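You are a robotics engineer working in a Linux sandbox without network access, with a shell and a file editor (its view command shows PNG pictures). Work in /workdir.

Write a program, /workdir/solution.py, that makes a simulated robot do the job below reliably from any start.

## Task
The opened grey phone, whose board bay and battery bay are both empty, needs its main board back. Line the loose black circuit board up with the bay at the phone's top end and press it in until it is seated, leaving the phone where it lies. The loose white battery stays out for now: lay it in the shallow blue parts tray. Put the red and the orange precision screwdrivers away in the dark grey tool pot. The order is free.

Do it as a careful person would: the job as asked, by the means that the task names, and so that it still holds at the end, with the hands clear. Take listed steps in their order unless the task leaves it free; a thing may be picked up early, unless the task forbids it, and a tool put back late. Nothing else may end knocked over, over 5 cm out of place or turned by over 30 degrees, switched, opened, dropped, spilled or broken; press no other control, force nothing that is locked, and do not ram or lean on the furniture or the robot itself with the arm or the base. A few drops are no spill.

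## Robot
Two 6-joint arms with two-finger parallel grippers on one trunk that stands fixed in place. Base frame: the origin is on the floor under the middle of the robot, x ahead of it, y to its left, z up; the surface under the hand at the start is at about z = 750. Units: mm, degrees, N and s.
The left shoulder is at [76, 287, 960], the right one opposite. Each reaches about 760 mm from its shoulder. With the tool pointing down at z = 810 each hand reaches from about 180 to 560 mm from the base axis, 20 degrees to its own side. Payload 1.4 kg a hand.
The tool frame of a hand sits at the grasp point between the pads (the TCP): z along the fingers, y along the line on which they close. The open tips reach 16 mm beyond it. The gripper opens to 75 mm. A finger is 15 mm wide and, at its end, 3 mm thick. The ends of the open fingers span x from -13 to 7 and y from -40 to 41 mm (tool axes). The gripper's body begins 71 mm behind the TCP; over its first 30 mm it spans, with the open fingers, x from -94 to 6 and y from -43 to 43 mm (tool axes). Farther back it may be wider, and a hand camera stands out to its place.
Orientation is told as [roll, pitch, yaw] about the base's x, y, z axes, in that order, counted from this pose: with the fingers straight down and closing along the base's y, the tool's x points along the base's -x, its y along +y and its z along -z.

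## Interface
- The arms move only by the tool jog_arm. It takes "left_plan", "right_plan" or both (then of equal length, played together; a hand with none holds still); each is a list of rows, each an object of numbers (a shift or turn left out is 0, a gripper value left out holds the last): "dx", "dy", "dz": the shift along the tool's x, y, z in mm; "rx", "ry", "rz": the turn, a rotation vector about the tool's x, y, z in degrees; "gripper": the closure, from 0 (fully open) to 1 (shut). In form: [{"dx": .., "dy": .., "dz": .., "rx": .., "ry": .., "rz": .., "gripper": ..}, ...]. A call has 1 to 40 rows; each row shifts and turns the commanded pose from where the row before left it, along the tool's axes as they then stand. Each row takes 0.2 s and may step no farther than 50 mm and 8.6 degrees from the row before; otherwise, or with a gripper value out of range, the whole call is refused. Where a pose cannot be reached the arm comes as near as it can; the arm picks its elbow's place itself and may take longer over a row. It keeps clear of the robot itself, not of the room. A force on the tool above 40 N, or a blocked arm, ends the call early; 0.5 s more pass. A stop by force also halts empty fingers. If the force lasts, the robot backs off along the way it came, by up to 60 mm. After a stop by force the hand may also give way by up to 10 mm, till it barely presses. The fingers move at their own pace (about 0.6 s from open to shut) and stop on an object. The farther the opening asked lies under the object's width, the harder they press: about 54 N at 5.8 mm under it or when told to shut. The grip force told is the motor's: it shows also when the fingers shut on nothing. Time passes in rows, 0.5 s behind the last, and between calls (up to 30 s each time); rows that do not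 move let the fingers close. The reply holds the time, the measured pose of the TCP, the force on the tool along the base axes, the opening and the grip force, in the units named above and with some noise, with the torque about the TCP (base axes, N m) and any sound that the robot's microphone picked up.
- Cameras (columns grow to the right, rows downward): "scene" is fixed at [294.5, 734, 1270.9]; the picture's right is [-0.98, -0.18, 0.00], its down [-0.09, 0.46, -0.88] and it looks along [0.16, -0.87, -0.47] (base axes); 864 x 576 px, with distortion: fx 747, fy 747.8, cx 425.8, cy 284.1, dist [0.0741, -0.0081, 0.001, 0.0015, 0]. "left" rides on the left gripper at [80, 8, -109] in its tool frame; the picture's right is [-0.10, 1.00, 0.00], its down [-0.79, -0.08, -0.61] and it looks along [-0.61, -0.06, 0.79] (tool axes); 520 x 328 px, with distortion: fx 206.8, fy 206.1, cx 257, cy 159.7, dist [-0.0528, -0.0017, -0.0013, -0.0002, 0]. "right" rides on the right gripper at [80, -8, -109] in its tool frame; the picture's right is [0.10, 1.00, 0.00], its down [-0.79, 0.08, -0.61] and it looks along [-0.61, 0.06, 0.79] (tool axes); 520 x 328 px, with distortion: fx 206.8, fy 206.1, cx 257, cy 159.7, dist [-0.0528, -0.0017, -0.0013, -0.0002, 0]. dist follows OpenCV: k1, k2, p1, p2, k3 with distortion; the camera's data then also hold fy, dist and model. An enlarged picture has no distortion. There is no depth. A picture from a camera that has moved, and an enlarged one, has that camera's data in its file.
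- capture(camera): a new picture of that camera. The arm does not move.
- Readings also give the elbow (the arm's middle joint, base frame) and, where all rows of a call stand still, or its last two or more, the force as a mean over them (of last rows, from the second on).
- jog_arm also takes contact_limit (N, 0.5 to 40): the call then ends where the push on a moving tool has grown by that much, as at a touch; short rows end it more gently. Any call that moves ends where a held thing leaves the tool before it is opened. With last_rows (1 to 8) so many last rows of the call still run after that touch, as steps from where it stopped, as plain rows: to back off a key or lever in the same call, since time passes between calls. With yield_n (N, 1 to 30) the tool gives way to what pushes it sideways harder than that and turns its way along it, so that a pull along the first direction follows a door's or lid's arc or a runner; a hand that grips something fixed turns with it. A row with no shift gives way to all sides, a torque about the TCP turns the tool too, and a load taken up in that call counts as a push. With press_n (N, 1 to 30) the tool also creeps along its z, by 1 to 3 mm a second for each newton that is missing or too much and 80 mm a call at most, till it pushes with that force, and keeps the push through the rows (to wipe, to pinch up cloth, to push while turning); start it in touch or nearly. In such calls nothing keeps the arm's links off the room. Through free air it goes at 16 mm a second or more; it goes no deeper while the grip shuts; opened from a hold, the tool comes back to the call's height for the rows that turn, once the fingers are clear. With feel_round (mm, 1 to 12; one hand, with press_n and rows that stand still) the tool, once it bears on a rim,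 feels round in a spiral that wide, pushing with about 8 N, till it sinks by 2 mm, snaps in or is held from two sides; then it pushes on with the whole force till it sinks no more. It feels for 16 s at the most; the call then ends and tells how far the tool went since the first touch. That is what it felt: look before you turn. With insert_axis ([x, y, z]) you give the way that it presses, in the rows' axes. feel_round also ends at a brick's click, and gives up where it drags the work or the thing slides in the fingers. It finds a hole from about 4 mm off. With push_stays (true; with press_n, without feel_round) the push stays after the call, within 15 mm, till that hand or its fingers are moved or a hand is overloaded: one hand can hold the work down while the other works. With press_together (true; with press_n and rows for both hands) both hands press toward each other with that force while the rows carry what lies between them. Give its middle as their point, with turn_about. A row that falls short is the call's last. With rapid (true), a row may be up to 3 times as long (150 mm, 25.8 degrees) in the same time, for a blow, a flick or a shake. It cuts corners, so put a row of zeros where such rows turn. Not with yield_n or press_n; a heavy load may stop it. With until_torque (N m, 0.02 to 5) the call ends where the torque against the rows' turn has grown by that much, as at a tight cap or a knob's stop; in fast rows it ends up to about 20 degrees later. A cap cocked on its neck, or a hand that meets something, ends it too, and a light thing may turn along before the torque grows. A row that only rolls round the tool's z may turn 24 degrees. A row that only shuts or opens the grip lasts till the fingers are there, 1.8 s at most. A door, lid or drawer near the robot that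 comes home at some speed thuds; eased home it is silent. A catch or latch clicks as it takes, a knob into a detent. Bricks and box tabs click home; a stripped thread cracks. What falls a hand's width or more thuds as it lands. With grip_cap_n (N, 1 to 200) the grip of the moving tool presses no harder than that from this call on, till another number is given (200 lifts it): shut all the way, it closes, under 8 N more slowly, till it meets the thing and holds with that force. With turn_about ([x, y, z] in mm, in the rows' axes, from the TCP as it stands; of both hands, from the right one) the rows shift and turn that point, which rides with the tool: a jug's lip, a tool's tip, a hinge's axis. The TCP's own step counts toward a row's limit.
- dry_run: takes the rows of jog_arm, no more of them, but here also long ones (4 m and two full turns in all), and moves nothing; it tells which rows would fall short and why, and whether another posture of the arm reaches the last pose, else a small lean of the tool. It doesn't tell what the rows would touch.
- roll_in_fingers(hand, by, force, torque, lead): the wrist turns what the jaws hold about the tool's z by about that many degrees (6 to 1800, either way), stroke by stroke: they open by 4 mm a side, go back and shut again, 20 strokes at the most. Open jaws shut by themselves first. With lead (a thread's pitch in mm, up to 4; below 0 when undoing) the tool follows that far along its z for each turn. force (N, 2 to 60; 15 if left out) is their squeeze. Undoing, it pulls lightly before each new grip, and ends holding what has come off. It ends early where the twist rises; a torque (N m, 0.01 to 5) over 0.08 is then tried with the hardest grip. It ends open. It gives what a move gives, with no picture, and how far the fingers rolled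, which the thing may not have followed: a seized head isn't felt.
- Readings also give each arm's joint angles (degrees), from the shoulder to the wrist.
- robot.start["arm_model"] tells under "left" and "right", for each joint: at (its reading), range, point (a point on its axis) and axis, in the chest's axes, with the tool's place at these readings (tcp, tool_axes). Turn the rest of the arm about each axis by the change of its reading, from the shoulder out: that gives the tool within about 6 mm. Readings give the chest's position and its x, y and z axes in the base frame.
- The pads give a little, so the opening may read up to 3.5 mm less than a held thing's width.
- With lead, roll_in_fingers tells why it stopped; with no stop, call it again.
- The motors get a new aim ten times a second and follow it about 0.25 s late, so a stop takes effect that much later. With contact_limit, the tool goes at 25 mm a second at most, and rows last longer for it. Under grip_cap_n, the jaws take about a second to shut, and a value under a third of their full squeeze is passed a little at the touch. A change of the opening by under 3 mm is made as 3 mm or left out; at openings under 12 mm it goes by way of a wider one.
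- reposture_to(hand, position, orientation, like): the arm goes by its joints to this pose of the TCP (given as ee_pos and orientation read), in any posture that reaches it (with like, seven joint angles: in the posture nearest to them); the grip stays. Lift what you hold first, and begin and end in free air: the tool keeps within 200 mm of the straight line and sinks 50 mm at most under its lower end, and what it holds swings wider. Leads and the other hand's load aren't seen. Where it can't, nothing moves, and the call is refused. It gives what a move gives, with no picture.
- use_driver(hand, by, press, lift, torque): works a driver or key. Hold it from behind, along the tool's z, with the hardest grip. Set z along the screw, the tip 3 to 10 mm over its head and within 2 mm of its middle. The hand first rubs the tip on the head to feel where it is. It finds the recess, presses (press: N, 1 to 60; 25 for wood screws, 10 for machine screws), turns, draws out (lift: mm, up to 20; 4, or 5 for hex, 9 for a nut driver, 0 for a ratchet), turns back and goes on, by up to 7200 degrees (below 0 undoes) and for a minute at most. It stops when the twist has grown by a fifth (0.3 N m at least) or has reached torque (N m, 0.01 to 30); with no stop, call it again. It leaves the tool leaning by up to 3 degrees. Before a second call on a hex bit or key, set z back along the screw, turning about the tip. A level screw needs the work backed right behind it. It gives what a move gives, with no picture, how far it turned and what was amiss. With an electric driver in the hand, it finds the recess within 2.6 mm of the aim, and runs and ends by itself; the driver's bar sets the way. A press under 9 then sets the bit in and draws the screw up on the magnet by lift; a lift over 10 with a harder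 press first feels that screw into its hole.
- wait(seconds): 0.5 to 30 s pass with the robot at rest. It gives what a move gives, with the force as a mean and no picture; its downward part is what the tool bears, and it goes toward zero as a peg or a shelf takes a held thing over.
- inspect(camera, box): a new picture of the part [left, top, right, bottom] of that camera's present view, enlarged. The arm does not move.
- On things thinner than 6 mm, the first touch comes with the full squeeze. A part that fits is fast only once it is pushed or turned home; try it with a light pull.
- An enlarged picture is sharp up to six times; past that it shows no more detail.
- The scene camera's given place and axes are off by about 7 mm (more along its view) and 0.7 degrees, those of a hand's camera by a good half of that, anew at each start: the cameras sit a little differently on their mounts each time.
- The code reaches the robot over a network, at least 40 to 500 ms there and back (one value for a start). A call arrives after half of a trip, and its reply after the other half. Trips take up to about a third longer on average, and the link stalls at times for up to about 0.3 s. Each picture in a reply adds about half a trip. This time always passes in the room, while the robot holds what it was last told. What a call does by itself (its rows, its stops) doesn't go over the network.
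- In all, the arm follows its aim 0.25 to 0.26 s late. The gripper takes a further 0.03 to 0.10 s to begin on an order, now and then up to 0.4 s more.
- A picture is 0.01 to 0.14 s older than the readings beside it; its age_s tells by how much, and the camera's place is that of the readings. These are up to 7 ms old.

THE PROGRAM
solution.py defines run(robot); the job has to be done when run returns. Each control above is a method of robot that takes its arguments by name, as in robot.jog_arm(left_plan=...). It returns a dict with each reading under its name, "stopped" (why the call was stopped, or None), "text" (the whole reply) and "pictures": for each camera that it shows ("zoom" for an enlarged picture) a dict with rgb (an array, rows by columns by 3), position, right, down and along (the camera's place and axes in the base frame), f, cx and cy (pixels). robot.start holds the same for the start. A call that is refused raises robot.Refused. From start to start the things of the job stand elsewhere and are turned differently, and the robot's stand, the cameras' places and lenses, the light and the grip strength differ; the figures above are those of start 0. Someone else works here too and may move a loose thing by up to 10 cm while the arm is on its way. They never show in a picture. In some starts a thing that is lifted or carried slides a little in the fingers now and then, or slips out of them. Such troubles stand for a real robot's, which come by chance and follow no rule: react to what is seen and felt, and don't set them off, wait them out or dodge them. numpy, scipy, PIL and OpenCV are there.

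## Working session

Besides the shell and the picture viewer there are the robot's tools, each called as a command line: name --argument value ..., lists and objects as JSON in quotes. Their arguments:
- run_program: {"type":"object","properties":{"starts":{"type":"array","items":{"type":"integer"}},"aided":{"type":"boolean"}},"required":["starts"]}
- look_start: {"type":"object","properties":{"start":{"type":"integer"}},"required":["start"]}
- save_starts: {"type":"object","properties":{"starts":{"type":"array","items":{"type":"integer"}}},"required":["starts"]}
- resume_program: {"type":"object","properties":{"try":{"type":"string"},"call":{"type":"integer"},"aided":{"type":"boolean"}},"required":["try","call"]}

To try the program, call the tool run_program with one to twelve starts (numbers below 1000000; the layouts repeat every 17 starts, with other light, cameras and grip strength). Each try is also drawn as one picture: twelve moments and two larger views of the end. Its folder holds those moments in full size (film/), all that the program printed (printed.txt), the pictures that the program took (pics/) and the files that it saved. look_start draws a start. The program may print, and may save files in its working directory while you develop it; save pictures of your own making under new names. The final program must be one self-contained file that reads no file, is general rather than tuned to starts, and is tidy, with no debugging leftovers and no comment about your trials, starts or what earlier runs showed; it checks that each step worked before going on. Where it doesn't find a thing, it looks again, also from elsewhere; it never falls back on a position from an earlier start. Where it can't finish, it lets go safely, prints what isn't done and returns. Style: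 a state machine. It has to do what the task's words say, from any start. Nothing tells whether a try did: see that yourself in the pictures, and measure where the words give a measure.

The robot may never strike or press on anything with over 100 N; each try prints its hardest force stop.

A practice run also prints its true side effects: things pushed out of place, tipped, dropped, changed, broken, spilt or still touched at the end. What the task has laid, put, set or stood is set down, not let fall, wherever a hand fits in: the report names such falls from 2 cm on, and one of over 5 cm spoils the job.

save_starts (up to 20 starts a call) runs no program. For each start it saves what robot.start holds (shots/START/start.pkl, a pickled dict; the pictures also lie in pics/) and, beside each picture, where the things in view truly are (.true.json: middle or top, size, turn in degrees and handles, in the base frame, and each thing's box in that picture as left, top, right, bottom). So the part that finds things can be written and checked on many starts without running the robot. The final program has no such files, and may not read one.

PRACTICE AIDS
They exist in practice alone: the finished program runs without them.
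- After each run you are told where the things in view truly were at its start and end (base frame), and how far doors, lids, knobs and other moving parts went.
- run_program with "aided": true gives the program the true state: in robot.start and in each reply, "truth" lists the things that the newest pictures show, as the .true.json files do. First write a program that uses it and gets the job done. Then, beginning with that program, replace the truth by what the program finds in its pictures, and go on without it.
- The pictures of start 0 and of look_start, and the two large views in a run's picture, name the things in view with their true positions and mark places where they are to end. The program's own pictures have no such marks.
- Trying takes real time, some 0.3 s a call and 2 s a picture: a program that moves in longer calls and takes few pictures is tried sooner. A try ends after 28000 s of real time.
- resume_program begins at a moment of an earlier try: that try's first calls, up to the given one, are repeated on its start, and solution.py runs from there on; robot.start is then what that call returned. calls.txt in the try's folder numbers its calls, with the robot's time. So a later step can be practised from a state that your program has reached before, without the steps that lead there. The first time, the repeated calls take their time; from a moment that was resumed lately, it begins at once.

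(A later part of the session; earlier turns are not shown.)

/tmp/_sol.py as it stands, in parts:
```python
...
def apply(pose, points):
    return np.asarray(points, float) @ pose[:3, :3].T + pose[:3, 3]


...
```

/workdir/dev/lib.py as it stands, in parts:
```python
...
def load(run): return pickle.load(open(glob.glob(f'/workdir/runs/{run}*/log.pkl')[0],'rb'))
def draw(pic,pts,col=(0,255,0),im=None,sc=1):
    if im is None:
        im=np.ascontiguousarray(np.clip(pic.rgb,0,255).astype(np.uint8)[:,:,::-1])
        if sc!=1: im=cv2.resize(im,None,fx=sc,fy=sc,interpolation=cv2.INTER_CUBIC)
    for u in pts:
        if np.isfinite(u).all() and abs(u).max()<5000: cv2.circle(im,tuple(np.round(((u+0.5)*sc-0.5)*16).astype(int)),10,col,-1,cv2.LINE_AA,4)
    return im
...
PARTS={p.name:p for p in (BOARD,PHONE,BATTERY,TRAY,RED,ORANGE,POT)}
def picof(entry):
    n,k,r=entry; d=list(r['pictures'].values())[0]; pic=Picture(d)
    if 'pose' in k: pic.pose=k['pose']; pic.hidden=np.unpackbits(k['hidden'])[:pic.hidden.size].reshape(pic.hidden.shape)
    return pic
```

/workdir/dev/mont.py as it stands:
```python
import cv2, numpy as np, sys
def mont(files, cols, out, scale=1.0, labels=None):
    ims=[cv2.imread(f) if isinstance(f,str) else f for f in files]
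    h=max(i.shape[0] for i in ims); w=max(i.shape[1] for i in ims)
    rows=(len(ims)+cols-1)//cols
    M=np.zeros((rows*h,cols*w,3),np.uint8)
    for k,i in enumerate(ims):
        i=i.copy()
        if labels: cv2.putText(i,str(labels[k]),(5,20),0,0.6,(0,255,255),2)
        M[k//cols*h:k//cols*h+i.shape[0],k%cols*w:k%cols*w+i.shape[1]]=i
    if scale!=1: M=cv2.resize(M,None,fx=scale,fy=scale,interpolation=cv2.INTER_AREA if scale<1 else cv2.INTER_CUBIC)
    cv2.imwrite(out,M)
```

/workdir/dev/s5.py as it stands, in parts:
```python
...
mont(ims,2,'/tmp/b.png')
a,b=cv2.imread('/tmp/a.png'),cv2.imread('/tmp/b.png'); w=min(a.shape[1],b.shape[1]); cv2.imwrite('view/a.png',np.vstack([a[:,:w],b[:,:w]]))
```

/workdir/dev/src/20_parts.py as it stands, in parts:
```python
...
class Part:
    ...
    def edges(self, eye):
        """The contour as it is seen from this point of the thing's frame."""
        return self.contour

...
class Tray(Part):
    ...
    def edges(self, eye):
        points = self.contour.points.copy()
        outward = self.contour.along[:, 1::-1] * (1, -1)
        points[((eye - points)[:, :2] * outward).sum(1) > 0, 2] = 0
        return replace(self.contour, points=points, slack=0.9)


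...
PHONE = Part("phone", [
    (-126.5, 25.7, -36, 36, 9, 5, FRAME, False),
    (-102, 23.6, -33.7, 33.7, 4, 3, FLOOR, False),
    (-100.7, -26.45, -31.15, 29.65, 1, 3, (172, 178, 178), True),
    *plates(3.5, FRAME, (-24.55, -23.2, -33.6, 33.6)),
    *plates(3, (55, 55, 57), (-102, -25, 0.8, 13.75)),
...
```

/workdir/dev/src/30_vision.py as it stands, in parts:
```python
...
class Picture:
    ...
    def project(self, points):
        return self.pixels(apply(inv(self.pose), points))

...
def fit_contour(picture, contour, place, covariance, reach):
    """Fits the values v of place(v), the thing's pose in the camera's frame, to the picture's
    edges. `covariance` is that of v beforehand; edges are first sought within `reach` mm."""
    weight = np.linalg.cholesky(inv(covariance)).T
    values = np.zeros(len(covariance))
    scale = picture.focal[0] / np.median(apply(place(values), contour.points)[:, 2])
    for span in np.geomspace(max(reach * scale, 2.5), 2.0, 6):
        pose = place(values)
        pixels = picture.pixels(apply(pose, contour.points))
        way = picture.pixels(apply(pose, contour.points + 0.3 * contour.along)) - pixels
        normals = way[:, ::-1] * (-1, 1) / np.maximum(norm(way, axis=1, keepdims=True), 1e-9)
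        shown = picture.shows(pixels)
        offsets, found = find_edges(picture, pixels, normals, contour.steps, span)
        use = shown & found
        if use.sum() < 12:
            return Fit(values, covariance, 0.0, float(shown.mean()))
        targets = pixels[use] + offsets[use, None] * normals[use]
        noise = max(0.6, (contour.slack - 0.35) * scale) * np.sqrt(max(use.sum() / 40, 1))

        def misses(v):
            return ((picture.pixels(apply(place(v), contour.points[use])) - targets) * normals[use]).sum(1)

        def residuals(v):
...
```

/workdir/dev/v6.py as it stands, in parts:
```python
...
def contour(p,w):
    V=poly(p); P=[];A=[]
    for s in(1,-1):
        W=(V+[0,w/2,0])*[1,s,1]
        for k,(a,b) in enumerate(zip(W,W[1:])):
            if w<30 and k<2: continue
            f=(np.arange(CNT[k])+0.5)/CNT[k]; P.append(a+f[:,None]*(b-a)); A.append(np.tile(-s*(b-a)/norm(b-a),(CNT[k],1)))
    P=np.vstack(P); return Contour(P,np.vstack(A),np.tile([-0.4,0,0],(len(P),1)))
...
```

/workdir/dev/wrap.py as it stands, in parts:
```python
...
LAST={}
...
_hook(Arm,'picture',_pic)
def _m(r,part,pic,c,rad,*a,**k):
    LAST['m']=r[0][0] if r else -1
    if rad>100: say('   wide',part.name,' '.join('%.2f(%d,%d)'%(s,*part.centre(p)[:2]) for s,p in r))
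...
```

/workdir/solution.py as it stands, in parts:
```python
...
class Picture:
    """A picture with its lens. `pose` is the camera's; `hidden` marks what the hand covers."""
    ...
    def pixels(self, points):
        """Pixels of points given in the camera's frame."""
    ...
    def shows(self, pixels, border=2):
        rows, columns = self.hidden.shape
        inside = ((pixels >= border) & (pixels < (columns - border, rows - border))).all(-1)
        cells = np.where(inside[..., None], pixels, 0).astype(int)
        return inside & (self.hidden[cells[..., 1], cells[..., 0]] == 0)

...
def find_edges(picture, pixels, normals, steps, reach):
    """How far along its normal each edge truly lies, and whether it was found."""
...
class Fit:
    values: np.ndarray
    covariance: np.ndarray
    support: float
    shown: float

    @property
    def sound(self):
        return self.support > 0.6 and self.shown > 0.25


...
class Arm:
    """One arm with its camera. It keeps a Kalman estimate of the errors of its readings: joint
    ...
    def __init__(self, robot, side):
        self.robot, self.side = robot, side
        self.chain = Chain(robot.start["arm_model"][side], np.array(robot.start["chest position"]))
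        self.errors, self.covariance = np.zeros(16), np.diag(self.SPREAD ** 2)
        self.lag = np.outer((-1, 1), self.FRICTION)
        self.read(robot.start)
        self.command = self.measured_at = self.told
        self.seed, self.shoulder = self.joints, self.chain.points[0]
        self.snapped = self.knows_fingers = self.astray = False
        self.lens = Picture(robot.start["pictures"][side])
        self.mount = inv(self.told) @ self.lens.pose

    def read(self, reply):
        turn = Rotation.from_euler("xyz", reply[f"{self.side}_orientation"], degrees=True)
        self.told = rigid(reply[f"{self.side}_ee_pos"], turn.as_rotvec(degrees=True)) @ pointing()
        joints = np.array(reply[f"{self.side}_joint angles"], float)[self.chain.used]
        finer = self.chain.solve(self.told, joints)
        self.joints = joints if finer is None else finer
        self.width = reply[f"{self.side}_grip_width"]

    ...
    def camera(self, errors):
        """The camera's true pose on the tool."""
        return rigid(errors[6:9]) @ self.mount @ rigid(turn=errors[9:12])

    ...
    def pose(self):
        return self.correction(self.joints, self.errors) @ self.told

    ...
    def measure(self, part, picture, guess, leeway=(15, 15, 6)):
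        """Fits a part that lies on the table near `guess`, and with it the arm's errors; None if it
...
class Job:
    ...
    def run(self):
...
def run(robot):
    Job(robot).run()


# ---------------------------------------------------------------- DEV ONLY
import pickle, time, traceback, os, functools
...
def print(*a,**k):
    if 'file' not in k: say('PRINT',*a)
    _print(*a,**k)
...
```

```bash
cd /workdir && cut -c1-175 runs/015_start17/dev.txt
```

```text
  1 SURVEY None
  1   bottle [574.5 451.8 750.0 | 0.0 0.0 0.0] err [-13.5  72.8] true [588, 379, 1061] y-50 t0
  4   fingers sup 0.93 sh 1.00 [-0.9  1.3  5.9]
  5    wide phone 0.54(274,-18) 0.34(229,467) 0.32(229,338)
  6   sight l phone OK m 0.50 sup 0.95 sh 1.00 [337.8 -19.0 750.0 | 0.0 0.0 -2.5]err [ 5.5 13.3] true [282, -30, 753] y-90 t0
  6    wide main board 0.79(482,110) 0.46(462,-77) 0.39(600,24)
  7   sight l main board OK m 0.79 sup 0.86 sh 1.00 [475.1 106.9 750.0 | 0.0 0.0 -2.6]err [ 6.1 -3.1] true [469, 110, 752] y-90 t0
  7    wide battery 0.65(468,-148) 0.50(191,-73) 0.44(531,41)
  8   sight l battery OK m 0.50 sup 0.86 sh 0.97 [478.8 -160.0 750.0 | 0.0 0.0 -2.4]err [ -1.2 -11. ] true [480, -149, 752] y0 t0
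  8    wide tray 0.46(520,-49) 0.46(524,278) 0.38(304,-249)
  9   sight l tray NO m 0.44 sup 0.00 sh 0.41 [520.6 -49.8 762. ]
 10   sight l tray NO m 0.42 sup 0.00 sh 0.13 [524.6 278.2 762. ]
 11   sight l tray NO m 0.87 sup 0.46 sh 1.00 [ 304.6 -249.8  762. ]
 11    wide red screwdriver 0.81(334,194) 0.47(384,196) 0.21(430,226)
 12   sight l red screwdriver OK m 0.87 None [312.0 195.6 750.0 | 0.0 0.0 1.6]err [14. -9.] true [349, 206, 754] y-90 t88
 12    wide orange screwdriver 0.45(466,-105) 0.23(672,108) 0.21(574,-211)
 13   sight l orange screwdriver OK m 0.87 None [471.7 -137.5 750.0 | 0.0 0.0 95.5]err [  2.8 -15.7] true [464, -71, 755] y-8 t85
 13    wide tool pot 0.49(560,198) 0.22(486,108) 0.21(554,102)
 14   sight l tool pot OK m 0.50 sup 0.90 sh 0.76 [555.9 201.8 750.0 | 0.0 0.0 2.1]err [  6.9 -16.2] true [549, 218, 790] y36 t0
 14   bottle None 
 17   fingers sup 0.97 sh 1.00 [-1.   3.2  9.6]
 18    wide tray 0.94(321,-276) 0.46(513,31) 0.46(513,-296)
 19   sight r tray OK m 0.97 sup 0.98 sh 1.00 [320.0 -284.6 750.0 | 0.0 0.0 167.2]err [0.  0.4] true [320, -285, 758] y-11 t0
 19   bottle [635.6 445.8 750.0 | 0.0 0.0 0.0] err [47.6 66.8] true [588, 379, 1061] y-50 t0
 22   bottle [601.7 376.8 750.0 | 0.0 0.0 0.0] err [13.7 -2.2] true [588, 379, 1061] y-50 t0
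 22 LOCATE main board
 22 APPROACH main board
 22   plan ('left', Grasp(cost=0.7, along=0, yaw=0, lean=7, roll=0, width=64.5, opening=75.0), 'None')
 25   sight l main board OK m 0.76 sup 0.95 sh 1.00 [473.1 103.7 750.0 | 0.0 0.0 -1.7]err [ 4.1 -6.3] true [469, 110, 752] y-90 t0
 25 TAKE main board
 27   sight l main board OK m 0.74 sup 0.88 sh 1.00 [471.7 103.9 750.0 | 0.0 0.0 -1.9]err [ 2.7 -6.1] true [469, 110, 752] y-90 t0
 30   touch [ 0.   0.4 -1.2] [-1.3, 1.6, 5.8]
 33   hand True m 0.61 sup 0.90 sh 0.92 w 64.2 [-0.3 0.2 0.6 | 0.3 -0.3 -0.0] err [ 2.5 -6. ] true [467, 112, 779] y-90 t1
 33 LINE_UP main board
 35   sight l phone OK m 0.36 sup 0.99 sh 0.65 [332.0 -35.2 750.0 | 0.0 0.0 -1.9]err [-0.4 -3.5] true [282, -30, 753] y-90 t0
 37   bay [0.8 0.5 24.2 | 0.1 -0.2 -0.2] sup 0.83 sh 0.92 ph sup 0.97 sh 0.57 (array([ 1.,  1., 22.]), 0.0, 1, [772.0, 778.0])
 40   bay [1.4 -0.4 10.4 | 0.1 -0.1 0.2] sup 0.81 sh 0.92 ph sup 0.98 sh 0.52 (array([1., 0., 8.]), 0.0, 0, [759.0, 764.0])
 43   bay [0.1 -0.0 8.7 | 0.1 -0.3 -0.0] sup 0.79 sh 0.91 ph sup 0.98 sh 0.50 (array([0., 0., 7.]), 0.0, 0, [757.0, 762.0])
 43   release [333.6 -35.3 774.7 | -0.3 -6.7 -2.3] 64.2
 46 CHECK_BAY main board
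 47   bay [2.4 0.1 2.1 | -0.1 -0.7 -0.2] sup 0.74 sh 1.00 ph sup 0.67 sh 0.40 (array([0., 0., 3.]), 0.0, 0, [754.0, 759.0])
 47 NUDGE main board
 51   touch [-0.9  1.1 -3.3] [3.7, -4.3, 3.5]
 61 CHECK_BAY main board
 62   bay [2.4 -0.1 1.7 | -0.2 -2.7 0.4] sup 0.76 sh 1.00 ph sup 0.71 sh 0.49 (array([0., 0., 3.]), 0.0, 0, [754.0, 759.0])
 62 NUDGE main board
 66   touch [-1.9  0.9 -4. ] [-0.2, 0.9, 3.7]
 80 CHECK_BAY main board
 81   bay [2.2 -0.0 1.7 | -0.1 -0.9 1.0] sup 0.73 sh 1.00 ph sup 0.72 sh 0.46 (array([-1.,  0.,  3.]), 1.0, 0, [754.0, 759.0])
 81 PRESS main board
 85   touch [-0.8  0.5 -4.4] [-3.6, 4.7, 3.6]
 92    !! ['heard: snap'] [-0.3, 0.9, 25.7]
 96   bay [2.3 0.1 0.5 | -0.2 -0.6 1.2] sup 0.80 sh 1.00 ph sup 0.68 sh 0.47 (array([0., 0., 2.]), 1.0, 0, [753.0, 757.0])
 96 LOCATE red screwdriver
 96 APPROACH red screwdriver
 96   plan ('left', Grasp(cost=0.5, along=59, yaw=0, lean=0, roll=0, width=7.0, opening=26.0), 'None')
 99   sight l red screwdriver OK m 0.85 None [296.7 203.8 750.0 | 0.0 0.0 1.8]err [-1.3 -0.5] true [349, 206, 754] y-90 t88
 99 TAKE red screwdriver
102   sight l red screwdriver OK m 0.84 None [295.0 204.0 750.0 | 0.0 0.0 1.9]err [-3.  -0.3] true [349, 206, 754] y-90 t88
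107   touch [-1.  -0.1 -6.3] [0.5, -0.4, 3.9]
110   hand True m 0.84 None w 5.5 [4.0 -0.3 0.0 | 0.0 -0.0 0.2] err [ 0.1 -0.9] true [350, 208, 785] y-90 t88
110 STAND_IN_POT red screwdriver
112   sight l tool pot OK m 0.38 sup 0.77 sh 0.75 [550.5 215.4 750.0 | 0.0 0.0 0.6]err [ 1.5 -2.6] true [549, 218, 790] y36 t0
113   hand True m 0.38 sup 0.77 sh 0.75 w 5.5 [3.5 -0.0 -0.0 | 0.0 -0.0 -0.2] err [ 2.3 -3.5] true [520, 203, 910] y-47 t123
116   release [551.7 210.7 832.5 | 0.1 -60.2 -9.8] 5.5
119 CHECK_POT red screwdriver
123   sight l tool pot OK m 0.39 sup 0.80 sh 1.00 [552.4 212.8 750.0 | 0.0 0.0 -1.1]err [ 3.4 -5.2] true [549, 218, 790] y36 t0
124   shows True
124 LOCATE orange screwdriver
124 APPROACH orange screwdriver
124   plan ('right', Grasp(cost=0.5, along=59, yaw=0, lean=0, roll=0, width=7.0, opening=26.0), 'None')
128   sight r orange screwdriver OK m 0.86 None [461.5 -109.4 750.0 | 0.0 0.0 92.3]err [-4.6 12.6] true [464, -71, 755] y-8 t85
128 APPROACH orange screwdriver
128   plan ('right', Grasp(cost=0.0, along=23, yaw=180, lean=0, roll=0, width=7.0, opening=26.0), 'None')
131   sight r orange screwdriver OK m 0.83 None [468.8 -126.2 750.0 | 0.0 0.0 92.8]err [ 2.3 -4.2] true [464, -71, 755] y-8 t85
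131 TAKE orange screwdriver
134   sight r orange screwdriver OK m 0.83 None [468.5 -125.0 750.0 | 0.0 0.0 92.8]err [ 2.  -3.1] true [464, -71, 755] y-8 t85
140   touch [ 4.3  1.8 11.4] [-0.2, 1.1, 6.3]
143   hand True m 0.83 None w 8.8 [7.7 -0.5 0.0 | 0.0 -0.0 4.5] err [0.8 4.6] true [467, -69, 784] y-169 t85
143 STAND_IN_POT orange screwdriver
145   sight r tool pot NO m 0.23 sup 0.30 sh 0.61 [552.4 212.8 830. ]
146    wide tool pot 0.25(584,256) 0.18(530,212) 0.17(620,204)
147   sight r tool pot NO m 0.22 sup 0.30 sh 0.65 [584.4 256.8 830. ]
148   sight r tool pot NO m 0.13 None [530.4 212.8 830. ]
149   sight r tool pot NO m 0.13 None [620.4 204.8 830. ]
149 PRINT stand_in_pot: the tool pot is not where it was
149 RECOVER orange screwdriver
156   touch [-1.6 -1.1 11. ] [-1.0, -1.2, 5.8]
157   release [468.8 -103.2 780.2 | 0.2 0.1 -87.0] 8.6
163   sight r orange screwdriver OK m 0.92 None [471.6 -122.5 750.0 | 0.0 0.0 94.8]err [ 3.3 -1.7] true [464, -70, 755] y-171 t85
163 LOCATE orange screwdriver
166    wide tool pot 0.50(545,206) 0.23(541,110) 0.22(483,190)
167   sight l tool pot OK m 0.67 sup 0.93 sh 0.93 [547.4 208.8 750.0 | 0.0 0.0 0.5]err [-1.6 -9.2] true [549, 218, 790] y36 t0
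167   bottle None 
167 APPROACH orange screwdriver
167   plan ('right', Grasp(cost=0.0, along=23, yaw=180, lean=0, roll=0, width=7.0, opening=26.0), 'None')
171   sight r orange screwdriver OK m 0.90 None [469.8 -120.9 750.0 | 0.0 0.0 95.4]err [ 1.  -0.1] true [464, -70, 755] y-171 t85
171 TAKE orange screwdriver
174   sight r orange screwdriver OK m 0.91 None [469.6 -121.5 750.0 | 0.0 0.0 95.5]err [ 0.6 -0.7] true [464, -70, 755] y-171 t85
179   touch [-0.1 -0.8 10.5] [1.8, 0.5, 7.1]
182   hand True m 0.91 None w 8.6 [5.5 -0.3 0.0 | 0.0 0.0 -2.4] err [-0.8  3.2] true [463, -70, 783] y-162 t84
182 STAND_IN_POT orange screwdriver
184   sight r tool pot NO m 0.22 sup 0.45 sh 0.41 [547.4 208.8 830. ]
185    wide tool pot 0.23(583,256) 0.19(533,216) 0.19(557,338)
186   sight r tool pot NO m 0.19 sup 0.55 sh 0.64 [583.4 256.8 830. ]
187   sight r tool pot NO m 0.11 None [533.4 216.8 830. ]
188   sight r tool pot NO m 0.23 sup 0.27 sh 1.00 [557.4 338.8 830. ]
188 PRINT stand_in_pot: the tool pot is not where it was
188 RECOVER orange screwdriver
196   touch [-0.5  0.9  9.5] [2.0, -0.1, 6.0]
197   release [467.1 -99.1 776.7 | -0.1 -0.1 -84.2] 8.6
203   sight r orange screwdriver OK m 0.92 None [470.9 -120.2 750.0 | 0.0 0.0 95.8]err [ 2.7 -1.5] true [463, -68, 755] y-161 t85
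203 LOCATE orange screwdriver
206    wide tool pot 0.50(546,207) 0.22(484,191) 0.21(610,197)
207   sight l tool pot OK m 0.65 sup 0.94 sh 0.90 [547.4 208.7 750.0 | 0.0 0.0 1.3]err [-1.6 -9.3] true [549, 218, 790] y36 t0
207   bottle None 
207 APPROACH orange screwdriver
207   plan ('right', Grasp(cost=0.0, along=23, yaw=180, lean=0, roll=0, width=7.0, opening=26.0), 'None')
211   sight r orange screwdriver OK m 0.91 None [469.6 -119.5 750.0 | 0.0 0.0 96.1]err [ 1.2 -0.7] true [463, -68, 755] y-161 t85
211 TAKE orange screwdriver
214   sight r orange screwdriver OK m 0.90 None [469.6 -120.1 750.0 | 0.0 0.0 96.0]err [ 1.2 -1.4] true [463, -68, 755] y-161 t85
218   touch [0.2 0.3 7.3] [-2.8, -0.5, 6.0]
221   hand True m 0.90 None w 8.6 [8.2 -0.5 0.0 | -0.0 -0.0 2.9] err [0.4 7.1] true [465, -68, 785] y-158 t85
221 STAND_IN_POT orange screwdriver
223   sight r tool pot NO m 0.22 sup 0.28 sh 0.59 [547.4 208.7 830. ]
224    wide tool pot 0.26(577,248) 0.20(551,324) 0.20(611,164)
225   sight r tool pot NO m 0.20 sup 0.33 sh 0.67 [577.4 248.7 830. ]
226   sight r tool pot NO m 0.21 sup 0.27 sh 1.00 [551.4 324.7 830. ]
227   sight r tool pot NO m 0.12 None [611.4 164.7 830. ]
227 PRINT stand_in_pot: the tool pot is not where it was
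227 RECOVER orange screwdriver
234   touch [0.8 2.1 6.9] [-3.8, -0.5, 6.5]
235   release [468.0 -95.8 774.3 | 0.4 0.2 -83.8] 8.6
241   sight r orange screwdriver OK m 0.92 None [469.0 -118.4 750.0 | 0.0 0.0 95.2]err [ 2.4 -0.6] true [462, -67, 755] y-162 t85
241 LOCATE battery
241 APPROACH battery
241   plan ('right', Grasp(cost=0.0, along=0, yaw=90, lean=0, roll=0, width=61.5, opening=75.0), 'None')
244   sight r battery OK m 0.68 sup 0.88 sh 1.00 [471.9 -149.8 750.0 | 0.0 0.0 -0.0]err [-7.1  0.2] true [479, -150, 752] y1 t0
244 TAKE battery
246   sight r battery OK m 0.71 sup 0.77 sh 1.00 [472.0 -149.0 750.0 | 0.0 0.0 -0.3]err [-7.  1.] true [479, -150, 752] y1 t0
249   touch [-0.7  0.1  0.1] [-0.9, -0.7, 6.7]
252   hand True m 0.54 sup 0.76 sh 0.79 w 61.1 [-0.2 -1.2 -0.7 | -1.0 -0.1 0.4] err [-7.3 -0.8] true [478, -150, 778] y1 t0
252 LAY_IN_TRAY battery
254   sight r tray OK m 0.66 sup 1.00 sh 0.54 [314.4 -288.3 750.0 | 0.0 0.0 167.2]err [-5.6 -3.3] true [320, -285, 758] y-11 t0
255   hand True m 0.43 sup 0.93 sh 0.80 w 61.1 [-0.4 -0.6 -1.9 | -0.2 -0.5 0.1] err [-7.  -1.9] true [331, -282, 798] y-101 t2
261   touch [-1.4 -1.1  2.6] [2.0, 0.7, 7.4]
262   release [314.4 -290.2 773.1 | 0.3 0.3 -12.9] 61.1
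265 CHECK_TRAY battery
267   sight r battery OK m 0.57 sup 0.81 sh 1.00 [312.6 -289.4 752.1 | -1.5 -2.1 -102.8]err [-7.4 -2.2] true [320, -287, 756] y-101 t0
268   sight r tray OK m 0.51 sup 0.80 sh 0.91 [314.3 -288.4 750.0 | 0.0 0.0 167.5]err [-5.7 -3.4] true [320, -285, 758] y-11 t0
268 LOCATE orange screwdriver
271    wide tool pot 0.47(545,207) 0.23(477,75) 0.22(471,189)
272   sight l tool pot OK m 0.65 sup 0.92 sh 0.94 [547.5 208.7 750.0 | 0.0 0.0 -0.9]err [-1.5 -9.3] true [549, 218, 790] y36 t0
272   bottle None 
272 APPROACH orange screwdriver
272   plan ('right', Grasp(cost=0.0, along=23, yaw=180, lean=0, roll=0, width=7.0, opening=26.0), 'None')
276   sight r orange screwdriver NO m 0.44 None [464.4 -67.6 754.5]
277    wide orange screwdriver 0.64(570,-5) 0.52(516,-53) 0.26(548,-105)
278   sight r orange screwdriver NO m 0.70 None [570.4  -5.6 754.5]
279   sight r orange screwdriver NO m 0.57 None [516.4 -53.6 754.5]
280   sight r orange screwdriver NO m 0.56 None [ 548.4 -105.6  754.5]
280 PRINT approach: the orange screwdriver is not where it was
280 RECOVER orange screwdriver
284 LOCATE orange screwdriver
287    wide orange screwdriver 0.27(575,-211) 0.24(589,20) 0.23(657,118)
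288   sight l orange screwdriver NO m 0.13 None [ 575.  -211.5  754.5]
289   sight l orange screwdriver NO m 0.66 None [589.   20.5 754.5]
290   sight l orange screwdriver NO m 0.62 None [657.  118.5 754.5]
290   bottle None 
293    wide orange screwdriver 0.81(411,-287) 0.48(395,-239) 0.28(229,-47)
294   sight r orange screwdriver OK m 0.92 None [419.7 -308.5 750.0 | 0.0 0.0 107.8]err [-4.9 -8.9] true [409, -251, 754] y-158 t88
294   bottle [595.3 376.7 750.0 | 0.0 0.0 0.0] err [ 7.3 -2.3] true [588, 379, 1061] y-50 t0
294 APPROACH orange screwdriver
294   plan ('right', Grasp(cost=0.0, along=23, yaw=180, lean=0, roll=0, width=7.0, opening=26.0), 'None')
297   sight r orange screwdriver OK m 0.92 None [419.1 -305.8 750.0 | 0.0 0.0 106.6]err [-4.5 -5.9] true [409, -251, 754] y-158 t88
297 TAKE orange screwdriver
300   sight r orange screwdriver OK m 0.92 None [419.1 -303.9 750.0 | 0.0 0.0 106.8]err [-4.6 -4. ] true [409, -251, 754] y-158 t88
303   touch [-0.   0.2 -1.7] [0.5, -0.4, 6.1]
306   hand True m 0.92 None w 5.7 [1.0 -0.2 0.0 | 0.0 -0.0 0.3] err [-4.5 -3. ] true [405, -252, 783] y14 t88
306 STAND_IN_POT orange screwdriver
308   sight r tool pot OK m 0.24 sup 0.80 sh 0.71 [541.3 216.3 750.0 | 0.0 0.0 4.4]err [-7.7 -1.7] true [549, 218, 790] y36 t0
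309   hand False m 0.24 sup 0.80 sh 0.71 w 5.7 [1.0 -0.2 0.0 | 0.0 -0.0 0.3] err [-9.6  1.2] true [463, 120, 904] y77 t43
313   release [540.9 222.5 841.1 | -0.3 -71.9 47.3] 5.7
316 CHECK_POT orange screwdriver
320   sight r tool pot OK m 0.30 sup 0.75 sh 1.00 [542.0 216.7 750.0 | 0.0 0.0 3.4]err [-8.  -1.3] true [550, 218, 790] y36 t0
321   shows True
321 FINISH orange screwdriver
322 PRINT all is done
```

View /workdir/runs/015_start17/film.png

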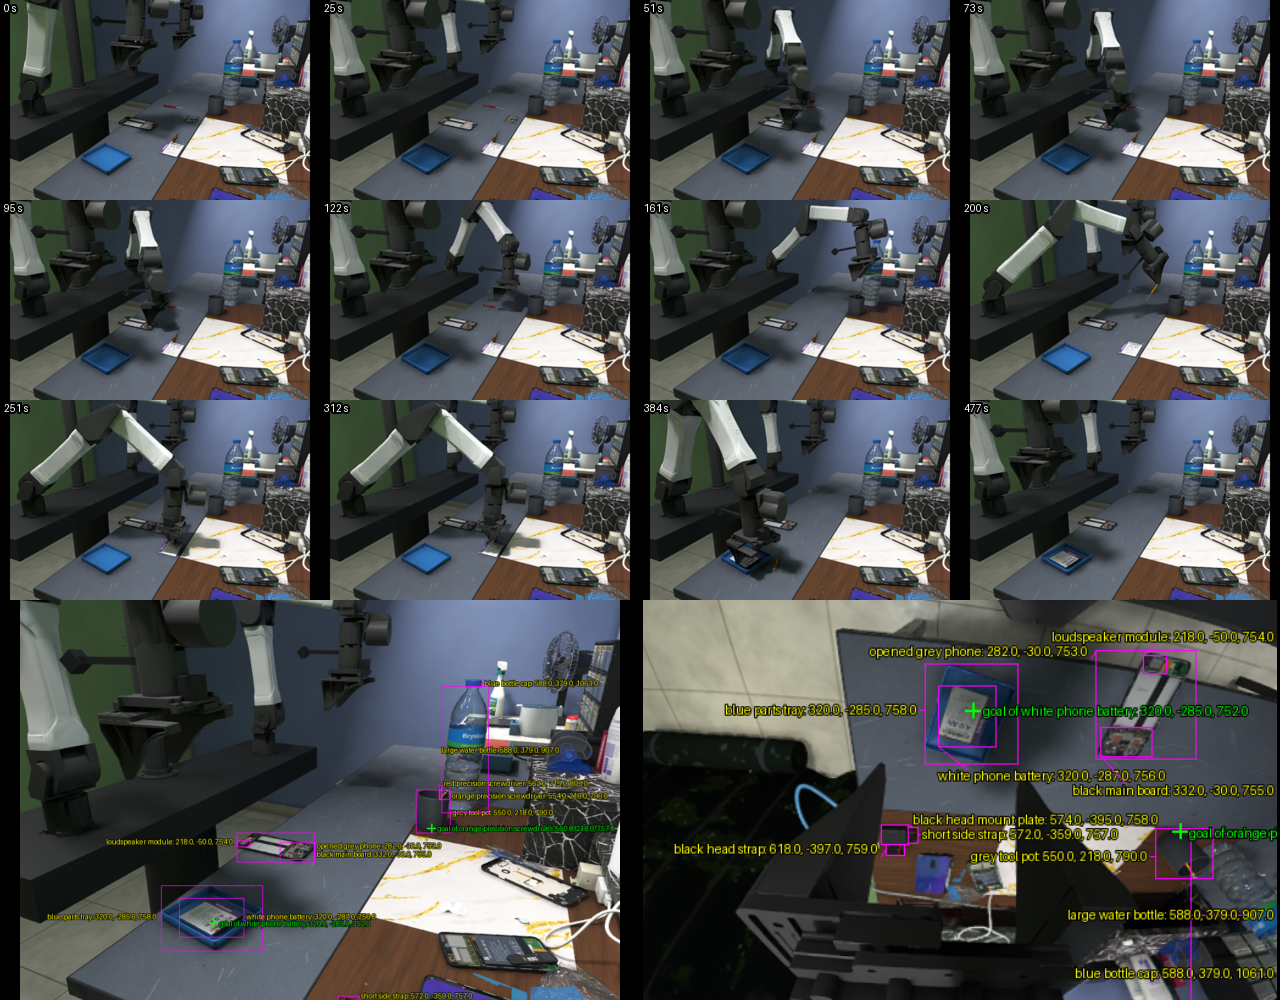

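```bash
cd /workdir && cat > dev/sh.py <<'E'
from lib import *
# usage: sh.py run cols scale idx...   (idx = the number printed in dev.txt)
L=load(sys.argv[1]); ims=[];lab=[]
for i in map(int,sys.argv[4:]):
    j=i-1
    while not L[j][2].get('pictures'): j-=1
    pic=picof(L[j]); k=L[j][1]; sc=float(sys.argv[3]); im=draw(pic,[],sc=sc)
    if os.environ.get('G'): im=(255*(im/255.)**float(os.environ['G'])).astype(np.uint8)
    if 'thing' in k and not os.environ.get('RAW'):
        part=PARTS[k['thing']]
        for key,p,col in (('found',part,(0,255,0)),('phone',PHONE,(0,0,255)))+((('guess',part,(255,0,255)),) if k.get('found') is None else ()):
            if k.get(key) is not None: im=draw(pic,pic.project(apply(k[key],p.edges((inv(k[key])@pic.pose)[:3,3]).points)),col,im=im,sc=sc)
    ims.append(im); lab.append(i)
mont(ims,int(sys.argv[2]),'view/a.png',1,lab)
E
sed -i "s/^def _m(r,part/def _dev(r,arm,pic): [e[1].update(pose=r.pose) for e in LOG[-1:] if e[2].get('pictures') and len(r.rgb)==len(list(e[2]['pictures'].values())[0]['rgb'])]\n_hook(Arm,'develop',_dev)\ndef _m(r,part/" dev/wrap.py
G=0.7 python3 dev/sh.py 015 3 0.82 112 145 146 184 308 309 123 320 321
```

```text
(no output)
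```

View /workdir/view/a.png

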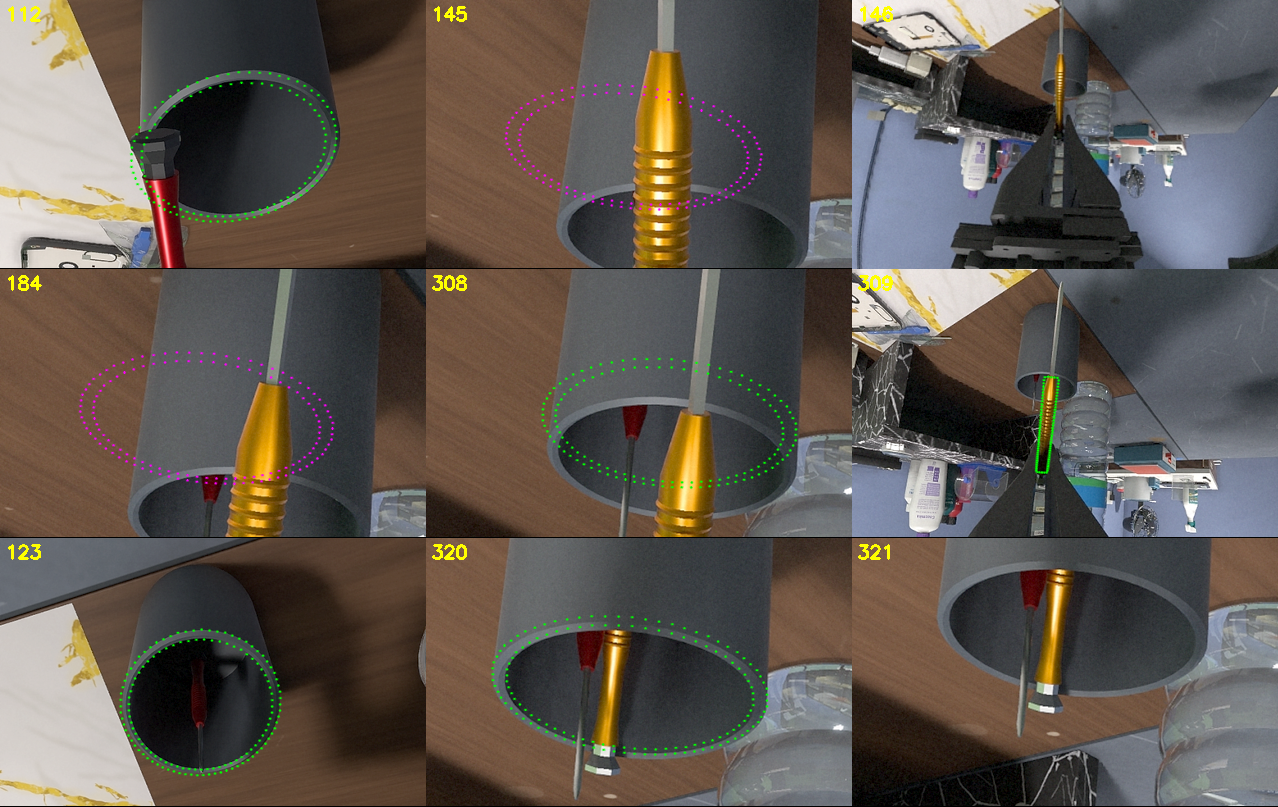

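```bash
cd /workdir && python3 dev/sh.py 015 2 1.25 43 47 81 96
```

```text
(no output)
```

View /workdir/view/a.png

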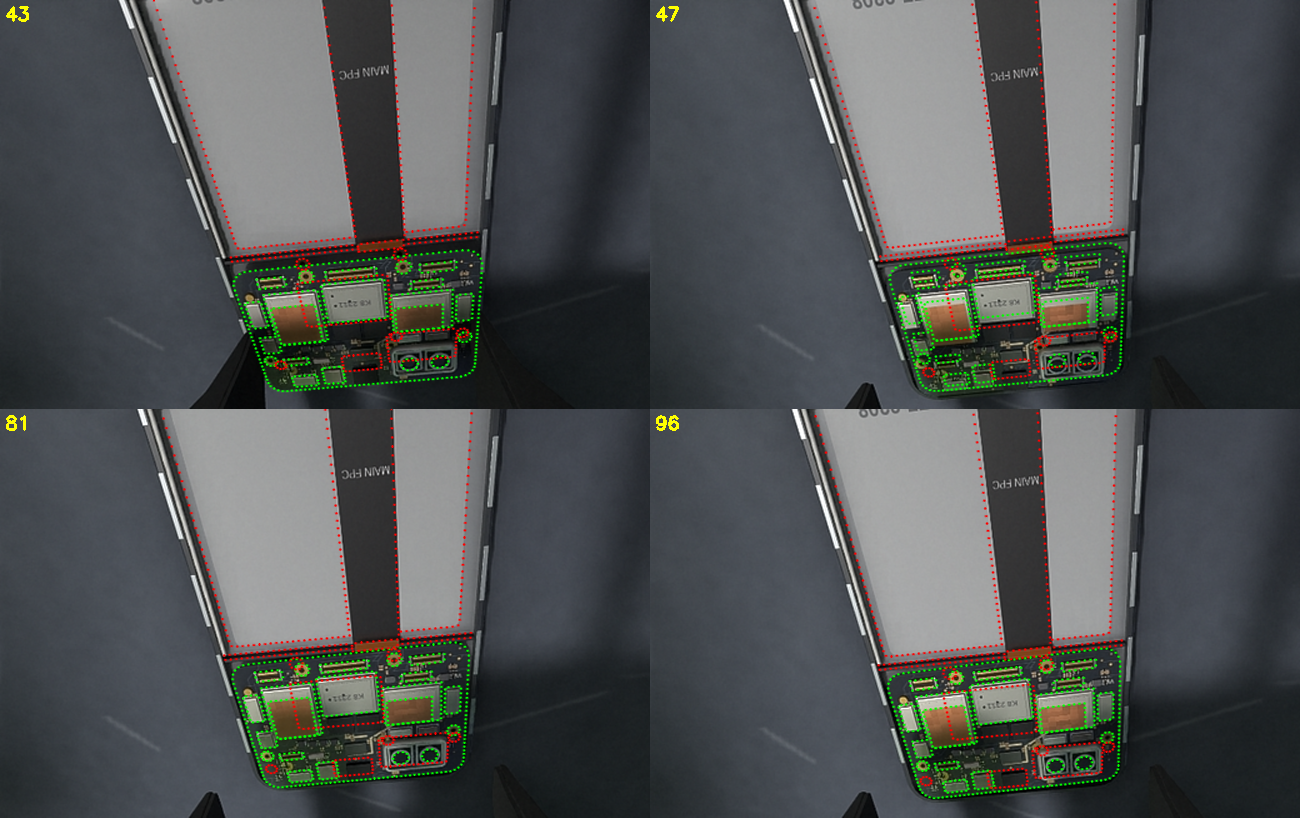

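```bash
cd /workdir && cat > dev/replay.py <<'E'
from lib import *
import lib
class Stop(Exception): pass
class Replay:
    class Refused(Exception): pass
    def __init__(s,L,end=10**9): s.L=L; s.start=L[0][2]; s.i=1; s.end=end
    def __getattr__(s,n):
        def f(**k):
            if s.i>=min(len(s.L),s.end) or s.L[s.i][0]!=n: raise Stop(f'{s.i} {n}')
            s.i+=1; return s.L[s.i-1][2]
        return f
def replay(run,end,src=None,hook=None):
    """hook(g,robot) may patch g; runs the run's own solution"""
    s=open(glob.glob(f'/workdir/runs/{run}*/solution.py')[0]).read().split('# ---------------------------------------------------------------- DEV ONLY')[0]
    import types; m=types.ModuleType('old'); sys.modules['old']=m; g=m.__dict__; exec(compile(s,'old','exec'),g)
    R=Replay(load(run),end)
    if hook: hook(g,R)
    job=g['Job'](R)
    try: job.run()
    except Stop as e: print('stop',e)
    return job,g
def record(run,end):
    """all measure calls with the arm's state before them"""
    out=[]
    def hook(g,R):
        f=g['Arm'].measure
        def w(arm,part,pic,guess,*a):
            st={k:copy.deepcopy(getattr(arm,k)) for k in ('errors','covariance','joints','told','measured_at','mount','side','width')}
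            rec=dict(i=R.i,st=st,part=part.name,pic=dict(pic.__dict__,hidden=pic.hidden.copy()),guess=guess,a=a); out.append(rec)
            r=f(arm,part,pic,guess,*a); rec['r']=r; rec['after']=arm.errors.copy(); return r
        g['Arm'].measure=w
    replay(run,end,hook=hook); return out
def revive(L,rec):
    class R: start=L[0][2]
    a=Arm(R,rec['st']['side']); a.__dict__.update(copy.deepcopy(rec['st']))
    p=Picture.__new__(Picture); p.__dict__.update(rec['pic']); return a,p
def show_fit(pic,contour,pose_cam,sc=2.4):
    px=pic.pixels(apply(pose_cam,contour.points)); way=pic.pixels(apply(pose_cam,contour.points+0.3*contour.along))-px
    n=way[:,::-1]*(-1,1)/norm(way,axis=1,keepdims=True); off,found=find_edges(pic,px,n,contour.steps,2.0); sh=pic.shows(px)
    im=draw(pic,px[sh&found&(abs(off)<1.2)],(0,255,0),sc=sc); im=draw(pic,px[sh&~(found&(abs(off)<1.2))],(0,0,255),im,sc); return im
E
cat > dev/x.py <<'E'
from replay import *
import lib
L=load('015'); recs=record('015',97); pickle.dump(recs,open('/tmp/recs.pkl','wb')); ims=[]
for r in recs:
    print(r['i'],r['part'],r['after'].round(1),None if r['r'] is None else r['r'][:2,3])
    if r['i'] in (43,47):
        a,p=revive(L,r); ph=a.measure(PHONE,p,r['guess'],*r['a'])
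        ims.append(show_fit(p,PHONE.contour,inv(a.pose@a.camera(a.errors))@ph)[:650,250:1000])
mont(ims,2,'view/a.png')
E
python3 dev/x.py
```

```text
stop 97 jog_arm
6 phone [ 0.   0.   0.  -1.5  1.1 -0.  -0.9  1.3  5.9 -0.2  0.3  0.6 -0.2  0.  -0.  -0.1] [337.82 -18.97]
7 main board [-0.   0.3  0.2 -1.5 -0.   0.1 -0.9  1.3  5.9 -0.2  0.3  0.6 -0.4 -0.  -0.  -0.2] [475.06 106.91]
8 battery [ 0.   0.6  0.5 -3.  -0.6 -0.4 -0.9  1.3  5.9 -0.2  0.2  0.6 -0.9 -0.  -0.  -0.5] [ 478.8 -160. ]
9 tray [ 0.   0.6  0.5 -3.  -0.6 -0.4 -0.9  1.3  5.9 -0.2  0.2  0.6 -0.9 -0.  -0.  -0.5] None
10 tray [ 0.   0.6  0.5 -3.  -0.6 -0.4 -0.9  1.3  5.9 -0.2  0.2  0.6 -0.9 -0.  -0.  -0.5] None
11 tray [ 0.   0.6  0.5 -3.  -0.6 -0.4 -0.9  1.3  5.9 -0.2  0.2  0.6 -0.9 -0.  -0.  -0.5] None
14 tool pot [-0.   0.6  0.5 -2.9 -1.   0.4 -0.9  1.3  5.9 -0.2  0.3  0.6 -0.9 -0.1 -0.  -0.5] [555.95 201.78]
19 tray [-0.  -0.6 -0.5  1.6  0.1  0.  -1.   3.2  9.6 -0.  -0.1 -0.3  0.7 -0.   0.   0.4] [ 320.02 -284.59]
25 main board [-0.  -0.5  1.2 -2.4 -1.1  0.3 -0.9  1.3  5.9 -0.2  0.2  0.6 -1.4 -0.   0.1  1.1] [473.13 103.71]
27 main board [-0.  -0.6  1.3 -2.2 -1.1  0.1 -0.9  1.3  5.9 -0.2  0.2  0.6 -1.3 -0.   0.2  1.2] [471.66 103.85]
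35 phone [-0.  -0.6  1.3 -2.2 -1.1  0.  -0.9  1.3  5.9 -0.2  0.3  0.6 -1.3  0.   0.1  0.8] [331.96 -35.19]
37 phone [-0.  -0.6  1.3 -2.1 -1.1 -0.2 -0.9  1.3  5.9 -0.2  0.3  0.6 -1.3  0.2  0.1  0.6] [331.7  -35.69]
40 phone [-0.  -0.6  1.3 -2.1 -1.1 -0.3 -0.9  1.3  5.9 -0.2  0.3  0.6 -1.3  0.2  0.1  0.4] [330.65 -35.13]
43 phone [-0.  -0.6  1.3 -2.1 -1.1 -0.3 -0.9  1.3  5.9 -0.2  0.3  0.6 -1.3  0.3  0.1  0.8] [330.84 -35.08]
47 phone [-0.  -0.6  1.5 -2.3 -1.  -0.2 -0.9  1.3  5.9 -0.2  0.2  0.6 -1.1  0.2 -0.1 -1.8] [330.41 -34.88]
62 phone [ 0.  -0.6  1.5 -2.3 -1.  -0.4 -0.9  1.3  5.9 -0.2  0.2  0.6 -1.2  0.3 -0.1 -2.2] [329.82 -34.79]
81 phone [ 0.  -0.6  1.5 -2.3 -1.  -0.4 -0.9  1.3  5.9 -0.2  0.2  0.6 -1.2  0.3 -0.1 -2.3] [329.71 -34.93]
96 phone [ 0.  -0.6  1.5 -2.3 -1.  -0.4 -0.9  1.3  5.9 -0.2  0.3  0.6 -1.2  0.3 -0.1 -2.3] [329.69 -35.06]
```

View /workdir/view/a.png

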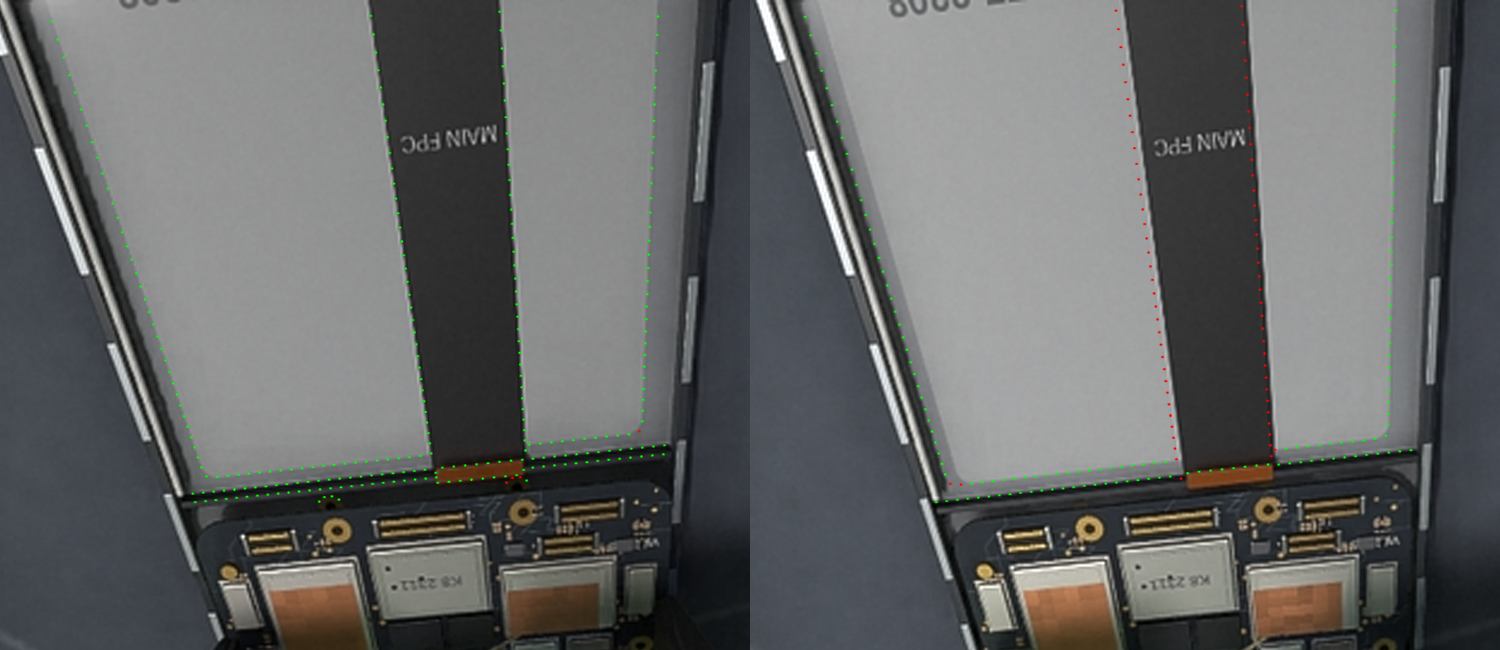

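```bash
cd /workdir && cat > dev/ed.py <<'E'
def edit(p,*pairs):
    p='/workdir/dev/'+p; s=open(p).read()
    for a,b in pairs:
        assert s.count(a)==1,(s.count(a),a)
        s=s.replace(a,b)
    open(p,'w').write(s)
E
cd dev; python3 - <<'E'
from ed import edit
edit('src/30_vision.py',
('''        use = shown & found
''','''        use = shown & found & (strong | (span < max(1.3 * scale, 3.1)))
'''),
('''    for span in np.geomspace(max(reach * scale, 2.5), 2.0, 6):''','''    strong = norm(contour.steps, axis=1) > 0.2
    for span in np.geomspace(max(reach * scale, 2.5), 2.0, 7):'''),
('''edges. `covariance` is that of v beforehand; edges are first sought within `reach` mm."""''',
'''edges. `covariance` is that of v beforehand. Strong edges are first sought within `reach` mm;
    faint ones join once the fit is close."""'''))
E
cd ..; cat > dev/x.py <<'E'
from replay import *
import lib
f0=lib.fit_contour; LAST={}
def f(*a):
    r=f0(*a); LAST['f']=r; return r
lib.fit_contour=f
L=load('015'); recs=record('015',400); pickle.dump(recs,open('/tmp/recs.pkl','wb')); ims=[]
for r in recs:
    a,p=revive(L,r); ph=a.measure(PARTS[r['part']],p,r['guess'],*r['a'])
    if ph is not None or r['r'] is not None: print(r['i'],r['part'],'%.2f'%LAST['f'].support,None if ph is None else ph[:2,3],None if r['r'] is None else r['r'][:2,3],(a.errors-r['after'])[[1,2,3,4,15]])
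E
python3 dev/x.py
```

```text
stand_in_pot: the tool pot is not where it was
stand_in_pot: the tool pot is not where it was
stand_in_pot: the tool pot is not where it was
approach: the orange screwdriver is not where it was
all is done
6 phone 0.91 [328.79 -32.24] [337.82 -18.97] [-0.2  -0.16  0.8  -1.96  0.15]
7 main board 0.86 [475.06 106.91] [475.06 106.91] [-0. -0.  0.  0.  0.]
8 battery 0.86 [ 478.8  -160.04] [ 478.8 -160. ] [ 0.  0. -0. -0. -0.]
14 tool pot 0.91 [555.82 201.89] [555.95 201.78] [ 0.  0. -0. -0. -0.]
19 tray 0.97 [ 320.05 -284.65] [ 320.02 -284.59] [ 0.    0.   -0.    0.01 -0.  ]
25 main board 0.95 [473.13 103.71] [473.13 103.71] [ 0. -0. -0.  0. -0.]
27 main board 0.88 [471.66 103.85] [471.66 103.85] [ 0. -0. -0.  0.  0.]
35 phone 0.99 [331.96 -35.19] [331.96 -35.19] [-0.  0. -0. -0.  0.]
37 phone 0.97 [331.69 -35.67] [331.7  -35.69] [-0.  0.  0.  0. -0.]
40 phone 0.98 [330.65 -35.14] [330.65 -35.13] [ 0. -0. -0. -0. -0.]
43 phone 0.98 [330.84 -35.08] [330.84 -35.08] [-0.  0. -0.  0.  0.]
47 phone 1.00 [331.78 -34.42] [330.41 -34.88] [-0.02 -0.18  0.25 -0.06  2.59]
62 phone 0.89 [331.56 -34.6 ] [329.82 -34.79] [ 0.02 -0.12  0.02  0.05  2.04]
81 phone 0.69 [330.04 -34.43] [329.71 -34.93] [-0.01 -0.   -0.01  0.02  0.31]
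96 phone 0.72 [329.93 -34.17] [329.69 -35.06] [-0.09  0.06  0.07 -0.03  0.87]
112 tool pot 0.76 [550.52 215.43] [550.53 215.38] [-0.    0.   -0.   -0.   -0.02]
123 tool pot 0.80 [552.4  212.79] [552.4  212.79] [ 0. -0.  0. -0.  0.]
167 tool pot 0.94 [547.36 208.83] [547.37 208.82] [-0.    0.   -0.    0.   -0.01]
186 tool pot 0.68 [547.67 221.8 ] None [0.37 0.39 1.85 0.62 0.03]
207 tool pot 0.94 [547.44 208.74] [547.44 208.74] [ 0. -0.  0. -0.  0.]
244 battery 0.88 [ 471.93 -149.78] [ 471.91 -149.79] [ 0. -0. -0. -0. -0.]
246 battery 0.77 [ 471.99 -148.99] [ 471.98 -148.99] [-0.    0.   -0.    0.    0.01]
254 tray 1.00 [ 314.38 -288.33] [ 314.38 -288.33] [-0.  0.  0. -0. -0.]
268 tray 0.82 [ 314.31 -288.36] [ 314.3  -288.36] [ 0. -0. -0.  0.  0.]
272 tool pot 0.92 [547.5  208.69] [547.5  208.69] [ 0.   -0.    0.   -0.    0.01]
308 tool pot 0.79 [541.06 216.17] [541.28 216.29] [ 0.01  0.    0.   -0.   -0.04]
320 tool pot 0.75 [542.   216.77] [542.   216.74] [-0.    0.    0.   -0.    0.04]
```

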